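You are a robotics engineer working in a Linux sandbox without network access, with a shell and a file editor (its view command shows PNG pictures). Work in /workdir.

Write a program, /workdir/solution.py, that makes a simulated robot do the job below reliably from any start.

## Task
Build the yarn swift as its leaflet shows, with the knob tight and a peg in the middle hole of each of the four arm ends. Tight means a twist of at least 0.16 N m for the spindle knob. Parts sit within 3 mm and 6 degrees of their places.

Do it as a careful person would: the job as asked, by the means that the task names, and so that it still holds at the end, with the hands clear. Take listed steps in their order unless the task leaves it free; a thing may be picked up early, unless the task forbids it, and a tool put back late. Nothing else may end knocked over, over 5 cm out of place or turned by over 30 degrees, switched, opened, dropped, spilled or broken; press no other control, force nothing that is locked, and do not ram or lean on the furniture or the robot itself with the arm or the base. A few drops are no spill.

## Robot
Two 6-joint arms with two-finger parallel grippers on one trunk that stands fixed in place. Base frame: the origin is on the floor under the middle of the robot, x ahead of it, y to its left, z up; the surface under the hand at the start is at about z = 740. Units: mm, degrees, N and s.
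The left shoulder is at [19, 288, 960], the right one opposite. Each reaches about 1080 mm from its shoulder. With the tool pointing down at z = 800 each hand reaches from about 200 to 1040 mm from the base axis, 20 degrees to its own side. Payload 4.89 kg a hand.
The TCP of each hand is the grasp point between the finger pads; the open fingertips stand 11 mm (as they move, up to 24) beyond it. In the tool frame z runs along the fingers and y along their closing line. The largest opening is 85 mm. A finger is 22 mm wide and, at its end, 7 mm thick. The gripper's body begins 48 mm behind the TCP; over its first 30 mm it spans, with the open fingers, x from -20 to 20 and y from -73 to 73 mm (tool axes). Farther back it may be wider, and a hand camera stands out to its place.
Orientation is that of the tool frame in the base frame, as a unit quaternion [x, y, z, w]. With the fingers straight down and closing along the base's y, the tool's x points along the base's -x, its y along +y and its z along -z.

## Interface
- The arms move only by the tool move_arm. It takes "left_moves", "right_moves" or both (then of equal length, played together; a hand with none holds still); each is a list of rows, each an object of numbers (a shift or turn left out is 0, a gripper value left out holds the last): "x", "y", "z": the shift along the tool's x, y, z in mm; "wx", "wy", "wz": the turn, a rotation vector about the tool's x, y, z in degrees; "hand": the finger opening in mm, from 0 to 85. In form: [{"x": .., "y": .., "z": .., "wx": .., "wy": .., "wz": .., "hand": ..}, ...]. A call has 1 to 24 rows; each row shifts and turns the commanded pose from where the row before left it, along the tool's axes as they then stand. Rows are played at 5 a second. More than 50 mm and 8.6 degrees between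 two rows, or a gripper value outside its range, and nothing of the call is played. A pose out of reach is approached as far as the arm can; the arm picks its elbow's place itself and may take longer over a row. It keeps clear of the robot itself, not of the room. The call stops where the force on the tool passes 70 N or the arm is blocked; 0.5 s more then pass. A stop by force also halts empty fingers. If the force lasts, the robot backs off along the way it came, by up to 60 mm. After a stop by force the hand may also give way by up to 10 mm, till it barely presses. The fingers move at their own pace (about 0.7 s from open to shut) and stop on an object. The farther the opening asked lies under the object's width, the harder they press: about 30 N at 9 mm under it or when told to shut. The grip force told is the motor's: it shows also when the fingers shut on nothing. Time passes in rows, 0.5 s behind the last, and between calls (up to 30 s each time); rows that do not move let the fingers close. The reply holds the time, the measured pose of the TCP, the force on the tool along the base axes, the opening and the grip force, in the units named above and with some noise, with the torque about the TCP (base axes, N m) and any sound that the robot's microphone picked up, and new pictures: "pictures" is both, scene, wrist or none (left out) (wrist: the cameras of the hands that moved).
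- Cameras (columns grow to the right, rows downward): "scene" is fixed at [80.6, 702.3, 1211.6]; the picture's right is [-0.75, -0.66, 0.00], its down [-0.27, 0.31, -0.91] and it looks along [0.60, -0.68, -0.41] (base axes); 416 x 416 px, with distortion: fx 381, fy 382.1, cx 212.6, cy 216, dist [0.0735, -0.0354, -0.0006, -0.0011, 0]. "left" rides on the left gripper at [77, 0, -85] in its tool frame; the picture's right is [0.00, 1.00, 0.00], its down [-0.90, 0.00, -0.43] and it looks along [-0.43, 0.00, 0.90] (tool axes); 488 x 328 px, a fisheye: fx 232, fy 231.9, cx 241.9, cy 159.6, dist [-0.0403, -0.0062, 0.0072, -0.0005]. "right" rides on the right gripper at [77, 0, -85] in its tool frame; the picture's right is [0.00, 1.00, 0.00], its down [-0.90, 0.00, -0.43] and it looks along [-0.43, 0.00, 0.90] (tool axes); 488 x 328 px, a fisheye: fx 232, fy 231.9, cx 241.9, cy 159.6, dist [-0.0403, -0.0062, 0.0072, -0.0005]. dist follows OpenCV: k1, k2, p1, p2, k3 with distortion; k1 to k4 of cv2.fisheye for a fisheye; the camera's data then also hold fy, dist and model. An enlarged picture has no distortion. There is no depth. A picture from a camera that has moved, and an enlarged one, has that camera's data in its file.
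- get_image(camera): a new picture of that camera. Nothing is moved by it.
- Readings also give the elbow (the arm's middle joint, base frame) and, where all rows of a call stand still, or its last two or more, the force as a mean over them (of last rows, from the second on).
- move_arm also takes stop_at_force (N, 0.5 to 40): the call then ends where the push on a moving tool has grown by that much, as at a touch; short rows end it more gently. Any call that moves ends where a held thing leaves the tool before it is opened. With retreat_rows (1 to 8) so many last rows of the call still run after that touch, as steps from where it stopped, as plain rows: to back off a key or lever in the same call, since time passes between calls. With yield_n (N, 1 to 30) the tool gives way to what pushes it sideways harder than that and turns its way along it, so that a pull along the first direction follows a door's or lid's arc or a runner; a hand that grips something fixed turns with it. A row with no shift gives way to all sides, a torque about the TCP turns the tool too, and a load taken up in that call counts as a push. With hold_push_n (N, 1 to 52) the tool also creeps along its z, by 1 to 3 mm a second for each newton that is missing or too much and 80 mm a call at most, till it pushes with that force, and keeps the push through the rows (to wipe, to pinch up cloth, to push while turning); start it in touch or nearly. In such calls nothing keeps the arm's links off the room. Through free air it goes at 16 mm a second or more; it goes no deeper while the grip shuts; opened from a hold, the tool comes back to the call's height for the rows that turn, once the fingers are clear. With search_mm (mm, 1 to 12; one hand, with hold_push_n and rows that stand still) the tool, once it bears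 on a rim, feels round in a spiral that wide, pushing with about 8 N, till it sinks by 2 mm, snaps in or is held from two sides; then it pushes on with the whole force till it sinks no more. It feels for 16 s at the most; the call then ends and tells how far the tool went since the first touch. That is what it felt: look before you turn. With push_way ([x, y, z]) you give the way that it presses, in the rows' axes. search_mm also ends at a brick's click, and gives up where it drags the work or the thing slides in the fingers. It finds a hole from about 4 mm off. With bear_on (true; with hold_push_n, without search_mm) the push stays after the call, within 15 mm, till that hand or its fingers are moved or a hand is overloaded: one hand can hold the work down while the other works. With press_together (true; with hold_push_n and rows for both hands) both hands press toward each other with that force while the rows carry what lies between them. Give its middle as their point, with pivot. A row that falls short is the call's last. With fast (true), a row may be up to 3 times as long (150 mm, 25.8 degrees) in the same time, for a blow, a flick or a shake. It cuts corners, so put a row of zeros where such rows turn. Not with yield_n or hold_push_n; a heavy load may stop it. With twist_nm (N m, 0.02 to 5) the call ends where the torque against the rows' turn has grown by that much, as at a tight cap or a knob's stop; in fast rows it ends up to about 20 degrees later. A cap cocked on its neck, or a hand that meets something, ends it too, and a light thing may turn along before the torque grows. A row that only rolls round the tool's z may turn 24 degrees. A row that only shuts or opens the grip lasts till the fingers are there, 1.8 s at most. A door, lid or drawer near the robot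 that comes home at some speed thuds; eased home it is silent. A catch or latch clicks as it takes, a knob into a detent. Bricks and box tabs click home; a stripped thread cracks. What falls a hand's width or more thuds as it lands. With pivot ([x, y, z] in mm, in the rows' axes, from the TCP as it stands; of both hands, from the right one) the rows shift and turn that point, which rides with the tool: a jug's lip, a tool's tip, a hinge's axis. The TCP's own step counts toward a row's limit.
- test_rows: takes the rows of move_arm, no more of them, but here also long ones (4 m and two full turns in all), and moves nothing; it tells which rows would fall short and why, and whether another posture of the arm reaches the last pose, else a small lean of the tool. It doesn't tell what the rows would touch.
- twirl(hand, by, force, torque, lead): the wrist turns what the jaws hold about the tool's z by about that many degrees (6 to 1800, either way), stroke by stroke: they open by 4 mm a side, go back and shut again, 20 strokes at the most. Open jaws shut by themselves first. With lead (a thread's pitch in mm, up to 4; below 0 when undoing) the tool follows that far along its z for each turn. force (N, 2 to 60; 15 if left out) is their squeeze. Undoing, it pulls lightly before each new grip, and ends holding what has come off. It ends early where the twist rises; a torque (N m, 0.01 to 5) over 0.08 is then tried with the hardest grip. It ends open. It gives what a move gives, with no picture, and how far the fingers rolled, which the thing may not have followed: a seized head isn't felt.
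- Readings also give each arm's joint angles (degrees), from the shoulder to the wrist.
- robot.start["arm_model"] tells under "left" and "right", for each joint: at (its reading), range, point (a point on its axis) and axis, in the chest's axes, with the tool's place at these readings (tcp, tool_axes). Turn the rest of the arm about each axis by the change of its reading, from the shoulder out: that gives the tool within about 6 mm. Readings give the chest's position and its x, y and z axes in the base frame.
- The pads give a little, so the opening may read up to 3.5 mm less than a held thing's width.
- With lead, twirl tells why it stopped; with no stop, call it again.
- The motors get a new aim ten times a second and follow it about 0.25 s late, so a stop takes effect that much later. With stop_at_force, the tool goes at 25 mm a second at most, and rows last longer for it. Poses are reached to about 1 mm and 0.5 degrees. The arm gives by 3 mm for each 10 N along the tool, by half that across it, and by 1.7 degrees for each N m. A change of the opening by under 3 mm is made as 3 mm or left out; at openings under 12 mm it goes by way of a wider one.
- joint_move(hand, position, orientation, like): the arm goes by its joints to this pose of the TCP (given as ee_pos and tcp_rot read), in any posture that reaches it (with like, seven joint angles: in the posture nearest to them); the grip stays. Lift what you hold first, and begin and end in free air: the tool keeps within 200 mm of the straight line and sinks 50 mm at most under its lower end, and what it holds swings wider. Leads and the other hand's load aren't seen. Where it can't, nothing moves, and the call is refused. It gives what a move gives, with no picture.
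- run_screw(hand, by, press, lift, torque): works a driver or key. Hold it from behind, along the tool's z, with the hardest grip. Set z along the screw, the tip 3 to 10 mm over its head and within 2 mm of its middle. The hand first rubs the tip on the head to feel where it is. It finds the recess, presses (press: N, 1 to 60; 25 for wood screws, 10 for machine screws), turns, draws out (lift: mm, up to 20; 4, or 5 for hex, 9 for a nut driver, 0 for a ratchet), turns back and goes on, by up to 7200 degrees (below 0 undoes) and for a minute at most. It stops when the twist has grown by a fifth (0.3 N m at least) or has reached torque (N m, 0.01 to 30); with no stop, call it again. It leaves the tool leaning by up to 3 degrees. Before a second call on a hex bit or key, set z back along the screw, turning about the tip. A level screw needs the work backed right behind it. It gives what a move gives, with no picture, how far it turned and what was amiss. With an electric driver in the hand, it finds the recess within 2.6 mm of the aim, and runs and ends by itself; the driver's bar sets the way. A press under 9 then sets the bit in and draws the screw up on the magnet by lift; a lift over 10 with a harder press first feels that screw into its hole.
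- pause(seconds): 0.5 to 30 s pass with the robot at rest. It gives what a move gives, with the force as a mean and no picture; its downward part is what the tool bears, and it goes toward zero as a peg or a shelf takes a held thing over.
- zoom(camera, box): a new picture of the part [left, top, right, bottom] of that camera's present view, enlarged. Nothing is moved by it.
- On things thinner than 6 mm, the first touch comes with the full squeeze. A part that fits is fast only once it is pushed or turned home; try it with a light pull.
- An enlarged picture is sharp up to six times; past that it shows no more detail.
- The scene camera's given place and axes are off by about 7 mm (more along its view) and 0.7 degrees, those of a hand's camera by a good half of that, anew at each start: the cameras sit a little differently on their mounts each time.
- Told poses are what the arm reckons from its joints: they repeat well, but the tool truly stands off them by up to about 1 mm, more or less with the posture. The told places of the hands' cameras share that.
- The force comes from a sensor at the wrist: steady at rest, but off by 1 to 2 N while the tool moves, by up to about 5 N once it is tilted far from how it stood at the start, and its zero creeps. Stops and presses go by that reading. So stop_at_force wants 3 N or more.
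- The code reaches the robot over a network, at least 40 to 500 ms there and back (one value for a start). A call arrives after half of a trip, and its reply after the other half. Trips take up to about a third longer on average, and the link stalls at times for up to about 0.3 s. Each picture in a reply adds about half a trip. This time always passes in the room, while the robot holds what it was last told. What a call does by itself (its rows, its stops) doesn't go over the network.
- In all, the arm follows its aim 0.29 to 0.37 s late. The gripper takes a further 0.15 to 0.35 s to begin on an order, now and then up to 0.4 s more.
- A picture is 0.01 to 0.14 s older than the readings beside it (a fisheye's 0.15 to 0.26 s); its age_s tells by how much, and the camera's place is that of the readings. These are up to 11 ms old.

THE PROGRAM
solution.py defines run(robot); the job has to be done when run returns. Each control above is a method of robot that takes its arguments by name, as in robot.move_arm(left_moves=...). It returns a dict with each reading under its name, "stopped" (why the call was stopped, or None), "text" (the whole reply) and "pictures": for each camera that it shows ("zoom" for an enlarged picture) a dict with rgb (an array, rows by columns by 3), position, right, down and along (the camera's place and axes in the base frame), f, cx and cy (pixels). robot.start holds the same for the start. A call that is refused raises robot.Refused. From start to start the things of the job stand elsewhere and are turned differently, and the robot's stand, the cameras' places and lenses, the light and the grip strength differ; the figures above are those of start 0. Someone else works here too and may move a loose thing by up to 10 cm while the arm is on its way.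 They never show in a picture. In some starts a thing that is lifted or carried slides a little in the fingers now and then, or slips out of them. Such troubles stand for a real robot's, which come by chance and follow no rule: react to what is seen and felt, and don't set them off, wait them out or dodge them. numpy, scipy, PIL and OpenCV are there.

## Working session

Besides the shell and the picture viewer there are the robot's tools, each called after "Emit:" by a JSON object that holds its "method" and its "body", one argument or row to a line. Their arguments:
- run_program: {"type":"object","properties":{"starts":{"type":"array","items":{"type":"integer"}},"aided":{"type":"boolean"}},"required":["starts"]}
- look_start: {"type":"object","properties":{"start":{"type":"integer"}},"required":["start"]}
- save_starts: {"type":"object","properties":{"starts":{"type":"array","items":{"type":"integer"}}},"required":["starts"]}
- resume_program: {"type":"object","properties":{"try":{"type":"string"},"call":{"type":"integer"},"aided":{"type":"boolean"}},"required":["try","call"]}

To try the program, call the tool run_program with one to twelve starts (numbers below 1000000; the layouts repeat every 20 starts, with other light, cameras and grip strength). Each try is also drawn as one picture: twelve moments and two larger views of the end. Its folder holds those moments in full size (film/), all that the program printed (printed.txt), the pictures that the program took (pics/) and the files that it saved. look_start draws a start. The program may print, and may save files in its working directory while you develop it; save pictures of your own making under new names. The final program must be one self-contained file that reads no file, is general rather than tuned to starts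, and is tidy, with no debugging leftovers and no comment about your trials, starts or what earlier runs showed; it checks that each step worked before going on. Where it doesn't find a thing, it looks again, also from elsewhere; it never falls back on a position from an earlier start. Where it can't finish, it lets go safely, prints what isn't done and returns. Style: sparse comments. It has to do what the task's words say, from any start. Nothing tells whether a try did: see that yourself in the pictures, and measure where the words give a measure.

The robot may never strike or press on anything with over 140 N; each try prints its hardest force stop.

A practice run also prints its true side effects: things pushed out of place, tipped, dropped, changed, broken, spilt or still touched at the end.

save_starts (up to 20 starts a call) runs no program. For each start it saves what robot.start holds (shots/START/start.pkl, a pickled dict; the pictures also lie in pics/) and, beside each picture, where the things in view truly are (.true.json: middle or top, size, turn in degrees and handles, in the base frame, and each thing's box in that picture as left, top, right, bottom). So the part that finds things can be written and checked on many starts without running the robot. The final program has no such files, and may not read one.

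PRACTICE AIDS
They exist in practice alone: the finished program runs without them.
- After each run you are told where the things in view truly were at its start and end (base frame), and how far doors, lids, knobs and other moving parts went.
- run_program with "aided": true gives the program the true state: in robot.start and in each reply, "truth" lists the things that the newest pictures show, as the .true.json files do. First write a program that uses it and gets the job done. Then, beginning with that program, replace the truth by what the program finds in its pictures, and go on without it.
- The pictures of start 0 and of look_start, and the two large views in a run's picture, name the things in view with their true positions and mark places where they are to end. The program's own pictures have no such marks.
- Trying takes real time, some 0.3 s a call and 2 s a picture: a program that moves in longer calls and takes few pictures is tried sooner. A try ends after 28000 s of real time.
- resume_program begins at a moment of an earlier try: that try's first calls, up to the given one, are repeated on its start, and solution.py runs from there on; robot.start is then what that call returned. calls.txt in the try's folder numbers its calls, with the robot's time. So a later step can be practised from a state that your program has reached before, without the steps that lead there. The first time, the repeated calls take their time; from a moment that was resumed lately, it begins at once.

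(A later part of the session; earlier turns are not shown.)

Emit:
{"method": "run_program", "body": {
  "starts": [0,1,8,12],
  "aided": true
}}

```text
start 0: the program ran to its end; ended at 707 s after 441 calls; force stops 0; side effects: none; picture: runs/023_start0/film.png
truly, at the start (base frame, mm): spindle foot middle [786.0, 3.0, 790.0], turned 80.0 degrees; cross foot middle [677.0, 273.0, 760.0], turned 92.0 degrees; bearing collar middle [597.0, 314.0, 766.0], turned 39.0 degrees; pale swift arm middle [526.0, 248.0, 759.0], turned -89.0 degrees; dark swift arm middle [595.0, -135.0, 759.0], turned -89.0 degrees; swift peg middle [691.0, -213.0, 810.0], turned -89.0 degrees; swift peg middle [692.0, -273.0, 810.0], turned -89.0 degrees; swift peg middle [751.0, -212.0, 810.0], turned -89.0 degrees; swift peg middle [752.0, -272.0, 810.0], turned -89.0 degrees; spindle knob middle [667.0, -95.0, 764.0], turned -16.0 degrees; swift board middle [665.0, 61.0, 753.0], turned -89.0 degrees
truly, at the end (base frame, mm): spindle foot middle [654.0, 47.0, 790.0], turned 151.0 degrees; cross foot middle [654.0, 47.0, 760.0], turned 61.0 degrees; bearing collar middle [654.0, 47.0, 784.0], turned 8.0 degrees; pale swift arm middle [654.0, 47.0, 807.0], turned -45.0 degrees; dark swift arm middle [654.0, 47.0, 807.0], turned 45.0 degrees; swift peg middle [691.0, -213.0, 810.0], turned -89.0 degrees; swift peg middle [692.0, -273.0, 810.0], turned -89.0 degrees; swift peg middle [751.0, -212.0, 810.0], turned -89.0 degrees; swift peg middle [752.0, -272.0, 810.0], turned -89.0 degrees; spindle knob middle [654.0, 47.0, 830.0], turned 54.0 degrees
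Trouble: the pale arm slipped out of the fingers
Trouble: the dark arm would not go on the spindle
Trouble: the dark arm slipped out of the fingers
Trouble: not found: swift
Trouble: not found: swift
Not done: tighten, set_pegs
clock 707 real 866

start 1: the program ran to its end; ended at 143 s after 110 calls; force stops 0; side effects: none; picture: runs/023_start1/film.png
truly, at the start (base frame, mm): spindle foot middle [887.0, -127.0, 790.0], turned 89.0 degrees; cross foot middle [851.0, 212.0, 760.0], turned -86.0 degrees; bearing collar middle [732.0, 284.0, 766.0], turned -125.0 degrees; pale swift arm middle [625.0, 200.0, 759.0], turned -90.0 degrees; dark swift arm middle [683.0, -185.0, 759.0], turned -90.0 degrees; swift peg middle [777.0, -266.0, 810.0], turned -90.0 degrees; swift peg middle [776.0, -326.0, 810.0], turned -90.0 degrees; swift peg middle [837.0, -266.0, 810.0], turned -90.0 degrees; swift peg middle [836.0, -326.0, 810.0], turned -90.0 degrees; spindle knob middle [748.0, -137.0, 764.0], turned 74.0 degrees; swift board middle [759.0, 9.0, 753.0], turned -90.0 degrees
truly, at the end (base frame, mm): spindle foot middle [887.0, -127.0, 790.0], turned 89.0 degrees; cross foot middle [851.0, 212.0, 760.0], turned -86.0 degrees; bearing collar middle [732.0, 284.0, 766.0], turned -125.0 degrees; pale swift arm middle [625.0, 200.0, 759.0], turned -90.0 degrees; dark swift arm middle [683.0, -185.0, 759.0], turned -90.0 degrees; swift peg middle [777.0, -266.0, 810.0], turned -90.0 degrees; swift peg middle [776.0, -326.0, 810.0], turned -90.0 degrees; swift peg middle [837.0, -266.0, 810.0], turned -90.0 degrees; swift peg middle [836.0, -326.0, 810.0], turned -90.0 degrees; spindle knob middle [748.0, -137.0, 764.0], turned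 74.0 degrees
Trouble: no clear way for the right hand
Trouble: no clear way for the right hand
Trouble: no clear way for the right hand
Trouble: no clear way for the right hand
Trouble: no clear way for the right hand
Not done: build, tighten, set_pegs
clock 142 real 114

start 8: the program ran to its end; ended at 533 s after 365 calls; force stops 0; side effects: none; picture: runs/023_start8/film.png
truly, at the start (base frame, mm): spindle foot middle [826.0, 63.0, 790.0], turned 122.0 degrees; cross foot middle [822.0, 410.0, 760.0], turned -56.0 degrees; bearing collar middle [686.0, 377.0, 766.0], turned -31.0 degrees; pale swift arm middle [619.0, 295.0, 759.0], turned -89.0 degrees; dark swift arm middle [689.0, -88.0, 759.0], turned -89.0 degrees; swift peg middle [784.0, -166.0, 810.0], turned -89.0 degrees; swift peg middle [786.0, -226.0, 810.0], turned -89.0 degrees; swift peg middle [844.0, -165.0, 810.0], turned -89.0 degrees; swift peg middle [846.0, -225.0, 810.0], turned -89.0 degrees; spindle knob middle [768.0, -91.0, 764.0], turned -89.0 degrees; swift board middle [758.0, 108.0, 753.0], turned -89.0 degrees
truly, at the end (base frame, mm): spindle foot middle [729.0, 65.0, 790.0], turned 135.0 degrees; cross foot middle [729.0, 65.0, 760.0], turned 45.0 degrees; bearing collar middle [729.0, 65.0, 784.0], turned -80.0 degrees; pale swift arm middle [729.0, 65.0, 807.0], turned -47.0 degrees; dark swift arm middle [729.0, 65.0, 807.0], turned 43.0 degrees; swift peg middle [784.0, -166.0, 810.0], turned -89.0 degrees; swift peg middle [786.0, -226.0, 810.0], turned -89.0 degrees; swift peg middle [844.0, -165.0, 810.0], turned -89.0 degrees; swift peg middle [846.0, -225.0, 810.0], turned -89.0 degrees; spindle knob middle [729.0, 65.0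, 830.0], turned -33.0 degrees
Trouble: not found: swift
Trouble: not found: swift
Trouble: not found: swift
Trouble: not found: swift
Trouble: not found: swift
Not done: tighten, set_pegs
clock 533 real 636

start 12: the program ran to its end; ended at 541 s after 363 calls; force stops 0; side effects: none; picture: runs/023_start12/film.png
truly, at the start (base frame, mm): spindle foot middle [798.0, 50.0, 790.0], turned -45.0 degrees; cross foot middle [801.0, 348.0, 760.0], turned -75.0 degrees; bearing collar middle [707.0, 336.0, 766.0], turned -59.0 degrees; pale swift arm middle [613.0, 240.0, 759.0], turned -90.0 degrees; dark swift arm middle [675.0, -145.0, 759.0], turned -90.0 degrees; swift peg middle [769.0, -225.0, 810.0], turned -90.0 degrees; swift peg middle [769.0, -285.0, 810.0], turned -90.0 degrees; swift peg middle [829.0, -225.0, 810.0], turned -90.0 degrees; swift peg middle [829.0, -285.0, 810.0], turned -90.0 degrees; spindle knob middle [724.0, -97.0, 764.0], turned -166.0 degrees; swift board middle [748.0, 50.0, 753.0], turned -90.0 degrees
truly, at the end (base frame, mm): spindle foot middle [718.0, 58.0, 790.0], turned -36.0 degrees; cross foot middle [718.0, 58.0, 760.0], turned -127.0 degrees; bearing collar middle [718.0, 58.0, 784.0], turned -96.0 degrees; pale swift arm middle [718.0, 58.0, 807.0], turned -47.0 degrees; dark swift arm middle [718.0, 58.0, 807.0], turned 43.0 degrees; swift peg middle [769.0, -225.0, 810.0], turned -90.0 degrees; swift peg middle [769.0, -285.0, 810.0], turned -90.0 degrees; swift peg middle [829.0, -225.0, 810.0], turned -90.0 degrees; swift peg middle [829.0, -285.0, 810.0], turned -90.0 degrees; spindle knob middle [718.0, 58.0, 830.0], turned -112.0 degrees
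Trouble: the spindle foot is not where it should be
Trouble: not found: swift
Trouble: not found: swift
Trouble: not found: swift
Trouble: not found: swift
Not done: tighten, set_pegs
clock 541 real 635
```

```bash
cd /workdir; ls; ls runs | tail -20; wc -l src/*.py; cat dev/build.sh dev/devhead.py dev/devtail.py
```

```text
__pycache__
dev
layouts.txt
m.png
m_left.png
m_right.png
m_scene.png
pics
runs
shots
solution.py
src
start0
014_start0
015_start0
016_start0
017_start0
018_start0
019_start0
020_start0
021_start0
022_start1
022_start10
022_start12
022_start16
022_start3
022_start5
022_start6
022_start9
023_start0
023_start1
023_start12
023_start8
   84 src/a_base.py
  153 src/b_hand.py
  174 src/c_shapes.py
   88 src/d_fit.py
   67 src/e_find.py
  353 src/f_bench.py
  310 src/g_job.py
 1229 total
cd /workdir
if [ "$1" = final ]; then cat src/[a-g]_*.py | grep -v '#dev$' > solution.py
else cat src/[a-g]_*.py dev/devhead.py dev/devtail.py > solution.py; fi
python3 -m py_compile solution.py && wc -l solution.py
import pickle, time, sys
np.set_printoptions(precision=2, suppress=True, linewidth=200)
DEV = dict(clock=0, truth=None, t0=time.time(), log=[])
NAMES = {'spindle foot':'spindle foot','cross foot':'cross foot','bearing collar':'collar','pale swift arm':'pale arm','dark swift arm':'dark arm','spindle knob':'knob','swift peg':'peg'}
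def say(T): return np.r_[T[:3,3], yaw_of(T), lean_of(T)]
def note(*a):
    line = '%4.0f ' % DEV['clock'] + ' '.join('%.2f' % x if isinstance(x, (float, np.floating)) else str(x) for x in a)
    DEV['log'].append(line)
    if DEV.get('loud'): print(line)
def off(thing):
    kind = {'feet': 'spindle foot', 'arms': 'dark arm'}.get(thing.kind, thing.kind)
    ts = [t for t in DEV['truth'] or () if NAMES.get(t['name']) == kind]
    if not ts: return ''
    mid = apply(thing.pose, [0, 0, SHAPES[kind].high[2] / 2])
    t = min(ts, key=lambda t: norm(mid - t['centre']))
    return 'OFF %s %.0f tilt %s' % (np.round(mid - t['centre'], 1), 0 if kind in ROUND else wrap(yaw_of(thing.pose) - t['yaw'], 180), t['tilt'])


_fit, _run = fit, run
FITS, PICS = [], []
def fit(thing, views, spread, others=(), axes=None):
    out = _fit(thing, views, spread, others, axes)
    pack = lambda t: (t.kind, t.pose, None if t.kind != 'hand' else [k for k in range(87) if gripper(k) is t.shape][0])
    FITS.append(dict(clock=DEV['clock'], thing=pack(thing), spread=spread, others=[pack(t) for t in others], axes=axes, out=out[0].pose, share=out[1],
                     views=[(v.picture['n'], v.pose, [pack(t) for t in v.blinds]) for v in views], truth=DEV['truth']))
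    return out
class Tap:
    def __init__(s, robot): s.r, s.Refused = robot, robot.Refused; s.start = s.see(robot.start)
    def see(s, r):
        DEV['clock'] = r.get('clock') or DEV['clock']
        if r.get('truth'): DEV['truth'] = r['truth']
        for p in (r.get('pictures') or {}).values():
            p['n'] = len(PICS); PICS.append({**p, 'clock': DEV['clock'], 'rgb': cv2.imencode('.png', p['rgb'])[1]})
        for l in r['text'].split('\n'):
            if any(w in l for w in ('thud', 'crack', 'click', 'short', 'limit', 'felt', 'search')): note('   TEXT', l[:200])
        return r
    def __getattr__(s, name): return lambda **k: s.see(getattr(s.r, name)(**k))
def run(robot):
    import traceback
    try:
        _run(Tap(robot))
    except Exception:
        DEV['log'].append(traceback.format_exc()); print(traceback.format_exc()[-600:])
    finally:
        print('clock %.0f real %.0f' % (DEV['clock'], time.time() - DEV['t0']))
        open('notes.txt', 'w').write('\n'.join(DEV['log']) + '\n')
        pickle.dump(dict(fits=FITS, pics=PICS), open('log.pkl', 'wb'))
```

```bash
cd /workdir; cat src/a_base.py src/b_hand.py src/c_shapes.py
```

```text
"""Builds the yarn swift: feet, collar, arms, knob and four pegs. Lengths in mm, angles in degrees."""
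from copy import copy
from functools import cache, cached_property
from itertools import islice, product

import cv2
import numpy as np
from scipy.ndimage import gaussian_filter, gaussian_filter1d
from scipy.optimize import least_squares
from scipy.spatial.transform import Rotation

X, Y, Z = np.eye(3)
MAT_Z = 751.0


class Trouble(Exception):
    """A step did not work out."""


# ---------------------------------------------------------------- poses (4 x 4 matrices)

def shift(x=0.0, y=0.0, z=0.0):
    T = np.eye(4)
    T[:3, 3] = x, y, z
    return T


def turn(axis, angle, about=(0, 0, 0)):
    T = np.eye(4)
    T[:3, :3] = Rotation.from_rotvec(np.asarray(axis, float) * angle, degrees=True).as_matrix()
    T[:3, 3] = about - T[:3, :3] @ about
    return T


def level(x, y, z, yaw=0.0):
    return shift(x, y, z) @ turn(Z, yaw)


def nudge(d):
    return shift(*d[:3]) @ turn(d[3:], 1.0)


def inv(T):
    return np.linalg.inv(T)


def apply(T, points):
    return np.asarray(points, float) @ T[:3, :3].T + T[:3, 3]


def rotvec(T):
    return Rotation.from_matrix(T[:3, :3]).as_rotvec(degrees=True)


def yaw_of(T):
    return np.degrees(np.arctan2(T[1, 0], T[0, 0]))


def lean_of(T):
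    return np.degrees(np.arccos(np.clip(T[2, 2], -1, 1)))


def wrap(angle, period=360):
    return (angle + period / 2) % period - period / 2


def norm(v):
    return np.linalg.norm(v, axis=-1)


def unit(v):
    return v / np.maximum(norm(v), 1e-9)[..., None]


def ring(count):
    a = np.linspace(0, 2 * np.pi, count, endpoint=False)
    return np.c_[np.cos(a), np.sin(a), 0 * a]


def lattice(xs, ys):
    return np.stack(np.meshgrid(xs, ys, [0.0], indexing='ij'), -1)[:, :, 0]


DOWN = turn(Y, 180)


# ---------------------------------------------------------------- cameras and hands

class View:
    """A picture with its camera, corrected by the error of the camera's mount."""

    def __init__(self, picture, mount=np.zeros(6), blinds=()):
        self.picture, self.blinds = picture, blinds
        self.rgb = picture['rgb'].astype(np.float32)
        self.told = np.eye(4)
        self.told[:3] = np.c_[picture['right'], picture['down'], picture['along'], picture['position']]
        self.correct(mount)

    def correct(self, mount):
        self.pose = self.told @ nudge(mount)
        self.eye = self.pose[:3, 3]
        return self

    def project(self, points):
        pic = self.picture
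        c = (np.asarray(points, float) - self.eye) @ self.pose[:3, :3]
        r = np.maximum(np.hypot(c[..., 0], c[..., 1]), 1e-9)
        k = pic.get('dist')
        if pic.get('model') == 'fisheye':
            t = np.minimum(np.arctan2(r, c[..., 2]), 1.4)
            bent = t * (1 + k[0] * t**2 + k[1] * t**4 + k[2] * t**6 + k[3] * t**8)
        else:
            bent = t = np.minimum(r / np.maximum(c[..., 2], 1e-9), 1.2 if k is not None else 20)
            if k is not None:
                bent = t * (1 + k[0] * t**2 + k[1] * t**4)
        return c[..., :2] * (bent / r)[..., None] * [pic['f'], pic.get('fy', pic['f'])] + [pic['cx'], pic['cy']]

    def shows(self, uv):
        return ((uv > 3) & (uv < np.subtract(self.rgb.shape[1::-1], 4))).all(-1)

    def sample(self, uv):
        flat = uv.reshape(len(uv), -1, 2).astype(np.float32)
        colours = cv2.remap(self.rgb, flat[..., 0], flat[..., 1], cv2.INTER_LINEAR, borderMode=cv2.BORDER_REPLICATE)
        return colours.reshape(*uv.shape[:-1], 3)


REACH, ROLL = 800, 165


class Hand:
    def __init__(self, robot, side):
        self.robot, self.side, self.sign = robot, side, 1 if side == 'left' else -1
        self.mount, self.held = np.zeros(6), None
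        self.lens = View(robot.start['pictures'][side])
        self.read(robot.start)
        self.camera = inv(self.pose) @ self.lens.told
        self.aim = self.pose

    def read(self, reply):
        def value(name):
            return np.array(reply[f'{self.side}_{name}'], float)
        self.pose = shift(*value('ee_pos'))
        self.pose[:3, :3] = Rotation.from_quat(value('tcp_rot')).as_matrix()
        self.force, self.twist, self.width = value('contact_force'), value('moment')[2], float(value('width'))
        self.stopped = reply['stopped']

    def posture(self, T):
        """How far the arm is stretched at these tool poses (817 is straight), and the angle of its last joint."""
        T = np.asarray(T)
        wrist = T[..., :3, 3] - 242 * T[..., :3, 2] - [60, 420 * self.sign, 960]
        swing = np.arctan2(wrist[..., 1], wrist[..., 0]) + self.sign * np.arcsin(np.minimum(1, 134 / norm(wrist[..., :2])))
        out = np.stack([np.cos(swing), np.sin(swing), 0 * swing], -1)
        link = unit(np.cross(np.cross(Z, out), T[..., :3, 2]))
        end = wrist + 100 * link
        roll = np.arctan2((T[..., :3, 1] * link).sum(-1), (T[..., :3, 0] * link).sum(-1))
        return np.hypot((end * out).sum(-1), end[..., 2]), self.sign * np.degrees(roll)

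    @property
    def load(self):
        return self.held.at(self.pose @ self.held.pose)

    def send(self, rows, **options):
        """Plays the rows and tells whether they ran to their end."""
        self.read(self.robot.move_arm(**{f'{self.side}_moves': rows}, **options))
        if self.stopped or 'hold_push_n' in options or norm((self.pose - self.aim)[:3, 3]) > 8:
            self.aim = self.pose
        if self.held and (self.width < WIDTHS[self.held.kind] - 6 or 'left the tool' in (self.stopped or '')):
            kind, self.held = self.held.kind, None
            raise Trouble(f'the {kind} slipped out of the fingers')
        if self.stopped and not options:
            raise Trouble(f'the {self.side} hand was stopped: {self.stopped}')
        return not self.stopped

    def follow(self, poses, opening=None, **options):
        for first in range(0, len(poses), 24):
            rows = []
            for T in poses[first:first + 24]:
                step, self.aim = inv(self.aim) @ T, T
                rows.append(dict(zip(('x', 'y', 'z', 'wx', 'wy', 'wz'), map(float, (*step[:3, 3], *rotvec(step))))))
            if opening is not None:
                rows[0]['hand'] = float(opening)
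            if not self.send(rows, **options):
                return False
        return True

    def line(self, start, goal, step=45.0):
        """Poses on the straight way, turning the way round that the last joint allows."""
        spin = rotvec(inv(start) @ goal)
        if abs(self.posture(start)[1] - self.sign * spin[2] - self.posture(goal)[1]) > 180:
            spin = spin - 360 * unit(spin)
        way = goal[:3, 3] - start[:3, 3]
        count = int(np.ceil(max(1, norm(way) / step, norm(spin) / min(step / 2.5, 8))))
        return [shift(*way * k / count) @ start @ turn(spin, k / count) for k in range(1, count + 1)]

    def move(self, *goals, step=45.0, settle=0, **options):
        poses = [self.aim]
        for goal in goals:
            poses += self.line(poses[-1], goal, step) + [goal]
        return self.follow(poses[1:-1] + [goal] * settle, **options)

    def rise(self, height, **options):
        return self.move(shift(z=height) @ self.aim, **options)

    def arrive(self, goal):
        """Brings the held thing exactly to this pose. The arm skips tiny steps, so it comes in from aside."""
        tool = goal @ inv(self.held.pose)
        for _ in range(3):
            self.move(shift(3, 3, 5) @ tool @ turn((1, 1, 1), 1.2), tool, settle=1)
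            miss = inv(goal) @ self.load.pose
            note('arrive', miss[:3, 3], rotvec(miss))  #dev
            if norm(miss[:2, 3]) < 0.3 and norm(rotvec(miss)) < 0.35:
                return
            self.aim = self.pose

    def roll(self, angle, step, **options):
        count = int(np.ceil(abs(angle) / step))
        self.aim = self.aim @ turn(Z, angle)
        return self.send([{'wz': float(angle / count)}] * count, **options)

    def grip(self, opening):
        self.send([{'hand': float(opening)}])

    def body(self):
        return [Thing('hand', self.pose, gripper(round(self.width)))] + ([self.load] if self.held else [])

    def look(self):
        return View(self.robot.get_image(camera=self.side)['pictures'][self.side], self.mount, self.body())

    def zoom(self, points, margin=10):
        """An enlarged picture of these points."""
        self.lens.told = self.pose @ self.camera
        height, width = self.lens.rgb.shape[:2]
        uv = np.clip(self.lens.correct(self.mount).project(points), 0, [width, height])
        half = min(max(np.ptp(uv, axis=0).max() / 2 + margin, 32), height / 2)
        u, v = np.clip((uv.min(0) + uv.max(0)) / 2, half, [width - half, height - half])
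        box = [int(u - half), int(v - half), int(u + half), int(v + half)]
        return View(self.robot.zoom(camera=self.side, box=box)['pictures']['zoom'], self.mount, self.body())


# ---------------------------------------------------------------- shapes (origin at the bottom middle, x along a bar)

FAR = 30.0


def stroke(a, b, piece=16.0):
    """A straight edge, cut into pieces of five points."""
    count = int(np.ceil(norm(np.subtract(b, a)) / piece))
    along = (np.arange(count)[:, None] + np.linspace(0.15, 0.85, 5)) / count
    return a + along[..., None] * np.subtract(b, a)


def circle(x, z, radius):
    count = 12 if radius < 10 else 20
    return ring(5 * count).reshape(count, 5, 3) * radius + [x, 0, z]


def corner_gap(a, b):
    return np.sqrt(np.maximum(a, 0)**2 + np.maximum(b, 0)**2) + np.minimum(np.maximum(a, b), 0)


class Shape:
    """Solids for clearance and sight lines, and edges to look for in pictures."""

    def __init__(self, solids, edges=(), profile=()):
        self.solids = np.array(solids, float)
        self.edges, self.profile = list(edges), profile
        self.low = (self.solids[:, :3] - self.solids[:, 3:6]).min(0)
        self.high = (self.solids[:, :3] + self.solids[:, 3:6]).max(0)

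    def gap(self, x, y, z):
        """Signed distance of each point, up to FAR."""
        (x0, y0, z0), (x1, y1, z1) = self.low - FAR, self.high + FAR
        near = (x > x0) & (x < x1) & (y > y0) & (y < y1) & (z > z0) & (z < z1)
        x, y, z, least = x[near], y[near], z[near], FAR
        for mx, my, mz, hx, hy, hz, corner in self.solids:
            side = corner_gap(np.abs(x - mx) - hx + corner, np.abs(y - my) - hy + corner) - corner
            least = np.minimum(least, corner_gap(side, np.abs(z - mz) - hz))
        gap = np.full(near.shape, FAR)
        gap[near] = least
        return gap

    def outline(self, eye):
        edges = list(self.edges)
        toward = unit(eye * [1, 1, 0])
        for (r0, z0), (r1, z1) in zip(self.profile, self.profile[1:]):
            cos = (r0 + (r1 - r0) * (eye[2] - z0) / (z1 - z0 + 1e-9)) / max(norm(eye[:2]), 1e-9)
            for sign in (-1, 1) if abs(cos) < 0.9 and z1 - z0 > 3 else ():
                d = cos * toward + sign * np.sqrt(1 - cos**2) * np.cross(Z, toward)
                edges.append(stroke(r0 * d + z0 * Z, r1 * d + z1 * Z, 8.0))
        return np.concatenate(edges) if edges else np.zeros((0, 5, 3))

    @cached_property
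    def surface(self):
        points = []
        for *middle, hx, hy, hz, corner in self.solids:
            x, y, z = (np.linspace(-h, h, int(h / 7) + 2) for h in (hx, hy, hz))
            if corner:
                points += [middle + p * corner + h * Z for p in ring(12 if corner < 20 else 20) for h in z]
            else:
                points += [np.add(middle, p) for p in product(x, y, z) if (np.abs(p) == (hx, hy, hz)).any()]
        return np.array(points)


def block(x0, x1, y0, y1, z0, z1):
    return [(x0 + x1) / 2, (y0 + y1) / 2, (z0 + z1) / 2, (x1 - x0) / 2, (y1 - y0) / 2, (z1 - z0) / 2, 0]


def rod(radius, z0, z1):
    return [0, 0, (z0 + z1) / 2, radius, radius, (z1 - z0) / 2, radius]


def rods(profile):
    return [rod(min(r0, r1), z0, z1) for (r0, z0), (r1, z1) in zip(profile, profile[1:]) if z1 > z0]


def prism(section, width):
    """Edges of a body with this section in x and z."""
    edges = []
    for (x0, z0), (x1, z1) in zip(section, section[1:] + section[:1]):
        edges.append(stroke((x0, -width / 2, z0), (x0, width / 2, z0)))
        edges += [stroke((x0, y, z0), (x1, y, z1)) for y in (-width / 2, width / 2) if z0 == z1]
    return edges


def bar(length, width, height, notch_up, holes, post=()):
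    a, b, mid = length / 2, width / 2, height / 2
    flat, cut = (0, height) if notch_up else (height, 0)
    n = b + 0.2
    section = [(-a, flat), (a, flat), (a, cut), (n, cut), (n, mid), (-n, mid), (-n, cut), (-a, cut)]
    solids = [block(-a, -n, -b, b, 0, height), block(n, a, -b, b, 0, height), block(-a, a, -b, b, *sorted((flat, mid)))]
    rims = [circle(x, mid if notch_up and x == 0 else height, HOLE) for x in holes]
    return Shape(solids + rods(post), prism(section, width) + rims, post)


def turned(profile, rims=()):
    return Shape(rods(profile), [circle(0, z, r) for r, z in rims], profile)


def crossed(a, b):
    """Two bars as one shape, the second along y."""
    return Shape([*a.solids, *b.solids[:, [1, 0, 2, 4, 3, 5, 6]]], a.edges + [e[..., [1, 0, 2]] for e in b.edges])


HOLE = 4.25
ARM_HOLES = (-180, -145, -110, 0, 110, 145, 180)
SPINDLE = [(4, 9), (4, 65), (3, 65), (3, 78)]
SHAPES = {
    'spindle foot': bar(260, 40, 18, True, (), SPINDLE),
    'cross foot': bar(260, 40, 18, False, (0,)),
    'collar': turned([(16, 0), (16, 30)], [(16, 0), (16, 30), (HOLE, 30)]),
    'pale arm': bar(400, 30, 16, True, ARM_HOLES),
    'dark arm': bar(400, 30, 16, False, ARM_HOLES),
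    'knob': turned([(9, 0), (9, 5), (15, 7), (16, 19), (13, 26)], [(13, 26)]),
    'peg': turned([(4, 0), (4, 14), (7.5, 14), (7.5, 102), (9.5, 107), (9.5, 111), (6, 115)], [(4, 1), (7.5, 14), (9.5, 111)]),
    'spindle': turned(SPINDLE),
    'hole': Shape([block(-9, 9, -9, 9, -9, 0)], [circle(0, 0, HOLE)]),
    'stand': Shape([block(-50, 50, -50, 50, 0, 16)], prism([(-50, 0), (50, 0), (50, 16), (-50, 16)], 100)),
    # the room behind the mat, where the leaflet leans
    'behind': Shape([block(214, 600, -600, 600, -20, 67), block(270, 600, -600, 600, 0, 150), block(325, 600, -600, 600, 0, 260)]),
}
SHAPES['feet'] = crossed(SHAPES['spindle foot'], SHAPES['cross foot'])
SHAPES['arms'] = crossed(SHAPES['dark arm'], SHAPES['pale arm'])
ROUND = ('collar', 'knob', 'peg')
WIDTHS = {'spindle foot': 8, 'cross foot': 40, 'collar': 32, 'pale arm': 30, 'dark arm': 30, 'knob': 32, 'peg': 16}

# the parts in the leaflet's order, each at its place on the spindle foot
SEATS = {'spindle foot': shift(), 'cross foot': turn(Z, 90), 'collar': shift(z=18), 'pale arm': shift(z=48),
         'dark arm': level(0, 0, 48, 90), 'knob': shift(z=66)}
ORDER = list(SEATS)


class Thing:
    def __init__(self, kind, pose, shape=None):
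        self.kind, self.pose, self.shape = kind, pose, shape or SHAPES.get(kind)
        self.place = pose[:3, 3]

    @property
    def surface(self):
        return apply(self.pose, self.shape.surface)

    def at(self, pose):
        return Thing(self.kind, pose, self.shape)

    def gap(self, points):
        return self.shape.gap(*np.moveaxis(apply(inv(self.pose), points), -1, 0))


def clearance(points, poses, things):
    """For each pose, the least gap between these points, carried along with it, and the things."""
    poses, gaps = np.reshape(poses, (-1, 4, 4)), np.full(np.shape(poses)[:-2], FAR)
    columns, radius = np.c_[points, np.ones(len(points))].T, norm(points).max()
    for thing in things:
        local = inv(thing.pose) @ poses
        near = norm(local[:, :3, 3] - np.clip(local[:, :3, 3], thing.shape.low, thing.shape.high)) < radius + FAR
        found = thing.shape.gap(*(local[near, axis] @ columns for axis in range(3))).min(1)
        gaps.flat[near] = np.minimum(gaps.flat[near], found)
    return gaps


@cache
def gripper(opening):
    """The hand with its camera, in the tool frame."""
    w = opening / 2
    tip = 24 - 13 * (opening / 85)**3
    solids = [block(-20, 20, -62 - opening / 8, 62 + opening / 8, -100, -48), rod(40, -160, -86),
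              block(-57, 102, -19, 19, -120, -74)]
    for sign in (-1, 1):
        solids += [block(-11, 11, *sorted((sign * w, sign * (w + 11))), tip - 30, tip),
                   block(-15, 15, *sorted((sign * w, sign * (w + 26))), tip - 48, tip - 30),
                   block(-19, 19, *sorted((sign * (w + 2), sign * (w / 2 + 50))), -48, tip - 48)]
    return Shape(solids)
```

```bash
cd /workdir; cat src/d_fit.py src/e_find.py
```

```text
# ---------------------------------------------------------------- fitting a shape to pictures

SCAN = 48


def hidden(view, points, things):
    rays = unit(view.eye - points)[:, None] * np.r_[1.5:20:1.5, 20:260:5][:, None]
    ahead = norm(rays) < norm(view.eye - points)[:, None] - 35
    covered = np.zeros(len(points), bool)
    for thing in things:
        covered |= ((thing.gap(points[:, None] + rays) < -0.15) & ahead).any(1)
    return covered


def edge_responses(view, thing, others, spread, axes):
    """For each visible piece of edge: the contrast across it, and how it moves in the picture with the pose."""
    points = apply(thing.pose, thing.shape.outline(apply(inv(thing.pose), view.eye)))
    uv = view.project(points)
    inside = view.shows(uv).all(1) & (norm(uv[:, 4] - uv[:, 0]) > 1)
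    inside[inside] = ~hidden(view, points[inside, 2], [thing, *others, *view.blinds])
    middles, uv = points[inside, 2], uv[inside]
    if not len(uv):
        return np.zeros((0, 2 * SCAN + 1)), np.zeros((0, 6)), np.zeros(0)
    across = unit(np.gradient(uv, axis=1))[..., ::-1] * [1, -1]
    motion = np.stack([((view.project(apply(axes @ nudge(0.1 * d) @ inv(axes), middles)) - uv[:, 2]) * across[:, 2]).sum(1)
                       for d in np.eye(6)], 1) / 0.1
    step = max(0.25, np.percentile(np.abs(motion) @ spread, 90) / SCAN)
    offsets = np.arange(-SCAN, SCAN + 1) * step
    scan = uv[:, :, None] + across[:, :, None] * offsets[:, None]
    colours = view.sample(scan).mean(1)
    blur = max(0.9 / step, 0.8)
    slope = gaussian_filter1d(colours, blur, axis=1, order=1) - gaussian_filter1d(colours, 4 * blur, axis=1, order=1)
    brightness = gaussian_filter1d(colours.mean(2), 6 * blur, axis=1) + 12
    scale = view.picture['f'] / norm(middles - view.eye)
    return norm(slope) * blur / brightness, motion / step, step / scale


def rough_step(response, motion, spread):
    """The change of pose, within the spread, that lays most edges on contrast."""
    random = np.random.default_rng(0)
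    tries = random.uniform(-1, 1, (6000, 6)) * spread
    for scale in (0.08, 0.04, 0.015, 0.005):
        merit = gaussian_filter1d(response**2 / (response**2 + 0.08**2), 0.6 + 25 * scale, axis=1)
        index = np.clip(np.rint(tries @ motion.T).astype(int) + SCAN, 0, 2 * SCAN)
        score = merit[np.arange(len(merit)), index].mean(1) - 0.004 * ((tries / (spread + 1e-9))**2).sum(1)
        best = tries[np.argsort(-score)[:100]]
        tries = best.repeat(30, 0) + random.normal(0, scale, (3000, 6)) * spread
        tries = np.where(random.random(tries.shape) < 0.08, random.uniform(-1, 1, tries.shape) * spread, tries)
    return best[0]


def fine_step(response, motion, pitch, spread, moved):
    """Least squares on the nearest contrast peaks. Also tells which pieces of edge were found."""
    offsets = np.arange(-SCAN, SCAN + 1)
    peaks = (response >= np.roll(response, 1, 1)) & (response > np.roll(response, -1, 1)) & (np.abs(offsets) < 20)
    index = np.argmax(peaks * np.sqrt(response) / (1 + (offsets / 8)**2), 1)
    a, b, c = (response[np.arange(len(index)), index + k] for k in (-1, 0, 1))
    found = offsets[index] + np.clip((a - c) / (2 * (a - 2 * b + c) - 1e-12), -1, 1)
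    trust = b**2 / (b**2 + 0.04**2)
    change = np.zeros(6)
    for width in (6, 4, 3, 2):
        weight = trust / (1 + ((found - motion @ change) / width)**2)**2 / 9
        stiffness = 4 / (spread + 1e-6)**2
        change = np.linalg.solve(motion.T * weight @ motion + np.diag(stiffness), motion.T * weight @ found - stiffness * moved)
    return change, (np.abs(found - motion @ change) < np.maximum(4.5, 0.45 / pitch)) & (b > np.maximum(0.018, 2.5 * np.median(response, 1)))


def fit(thing, views, spread, others=(), axes=None):
    """The thing moved so that its edges match the pictures, and the share of its edges found there.

    spread: how far it may be off, along and about the axes (its own, unless others are given).
    """
    spread, moved = np.array(spread, float), np.zeros(6)
    start, axes = thing.pose, thing.pose if axes is None else axes
    for reach in (1, 0.25, 0, 0):
        parts = [edge_responses(view, thing, others, spread * reach, axes @ nudge(moved)) for view in views]
        response, motion, pitch = (np.concatenate(p) for p in zip(*parts))
        if len(response) < 7:
            return thing.at(start), 0.0
        if reach:
            change = rough_step(response, motion, spread * reach)
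        else:
            change, matched = fine_step(response, motion, pitch, spread, moved)
        moved += change
        thing = thing.at(axes @ nudge(moved) @ inv(axes) @ start)
    return thing, matched.mean()


# ---------------------------------------------------------------- finding things

PALE, DARK, WHITE, BLACK, BLUE = (-0.35, 1.35, -1), (1, -1.6, 0.6), (-0.5, 0, 1), (-0.4, -0.4, -0.4), (-1, 0, 1)

# colour against the surroundings, length, width, heights of the near and of the far outline
LOOKS = {
    'mat': (BLUE, 340, 820, 0, 0), 'stand': (PALE, 100, 100, 0, 16), 'pale arm': (PALE, 400, 30, 0, 16),
    'dark arm': (DARK, 400, 30, 0, 16), 'spindle foot': (PALE, 260, 40, 0, 18), 'cross foot': (PALE, 260, 40, 0, 18),
    'collar': (WHITE, 32, 32, 0, 30), 'knob': (BLACK, 32, 32, 7, 20),
}
LOOKS['feet'], LOOKS['arms'] = LOOKS['spindle foot'], LOOKS['dark arm']


def candidates(kind, views, frame, half, yaws, cell=3.0):
    """Poses on the mat, the likeliest first, where the colour changes all round the thing's outline."""
    colour, length, width, *heights = LOOKS[kind]
    grid = apply(frame, lattice(*(np.arange(-h, h, cell) for h in half)))
    layers, weights = [], 1e-12
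    for view, (sign, height) in product(views, zip((1, -1), heights)):
        uv = view.project(grid + height * Z)
        slope = np.stack(np.gradient(gaussian_filter(np.log(view.sample(uv) + 6) @ colour, 1.2)), -1)
        weight = view.shows(uv) / norm(grid - view.eye)**2
        facing = sign * (view.eye - grid) @ frame[:3, :2]
        layers.append((np.float32(slope * (weight / (norm(slope) + 0.03))[..., None]), np.float32(facing)))
        weights = weights + weight / 2
    if kind in ROUND:
        sides, yaws = [(n, [n * length / 2]) for n in ring(24)], [0]
    else:
        sides = [(n, (n + np.cross(Z, n) * np.linspace(-0.9, 0.9, 12)[:, None]) * [length / 2, width / 2, 0]) for n in ring(4)]
    pad, (rows, columns) = int(max(length, width) / cell), grid.shape[:2]
    scores = []
    for R in (turn(Z, yaw) for yaw in yaws):
        marks = []
        for outward, rim in sides:
            outward = np.float32(apply(R, outward)[:2])
            inward = np.pad(np.float32(-sum((slope @ outward) * (facing @ outward > 0) for slope, facing in layers) / weights), pad)
            marks.append(sum(inward[i:i + rows, j:j + columns] for i, j, _ in np.rint(apply(R, rim) / cell).astype(int) + pad) / len(rim))
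        marks = np.reshape(marks, (4, -1, rows, columns)).mean(1)
        scores.append(0.7 * marks.mean(0) + 0.3 * marks.min(0))
    best, way = np.max(scores, 0), np.argmax(scores, 0)
    while best.max() > 0.15:
        spot = np.unravel_index(best.argmax(), best.shape)
        yield Thing(kind, level(*grid[spot], yaw_of(frame) + yaws[way[spot]])), best[spot]
        best[norm(grid - grid[spot]) < 25] = 0


def calibrate_mount(views, arm, holes):
    """The error of a camera's mount, from pictures of an arm's holes taken all round. None if they disagree."""
    sights = []
    for view in views:
        seen, _ = fit(arm, [view], (12, 12, 6, 0, 0, 2))
        for hole in holes:
            rim, share = fit(Thing('hole', seen.pose @ shift(*hole)), [view], (1, 1, 8, 0, 0, 0))
            if share > 0.6:
                sights.append((view, hole, view.project(rim.place), norm(rim.place - view.eye) / view.picture['f']))
    if len(sights) < 2.3 * len(views):
        return None

    def misses(guess):
        pose = arm.pose @ level(*guess[6:8], 0, guess[8])
        seen = [(view.correct(guess[:6]).project(apply(pose, hole)) - uv) * size for view, hole, uv, size in sights]
        return np.concatenate([*seen, guess[:6] * [0.02, 0.02, 0.02, 0.15, 0.15, 0.15]])
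    best = least_squares(misses, np.zeros(9), loss='soft_l1', f_scale=0.1)
    note('mount', best.x, len(sights), best.fun.std())  #dev
    return best.x[:6] if np.percentile(np.abs(best.fun), 90) < 0.4 else None
```

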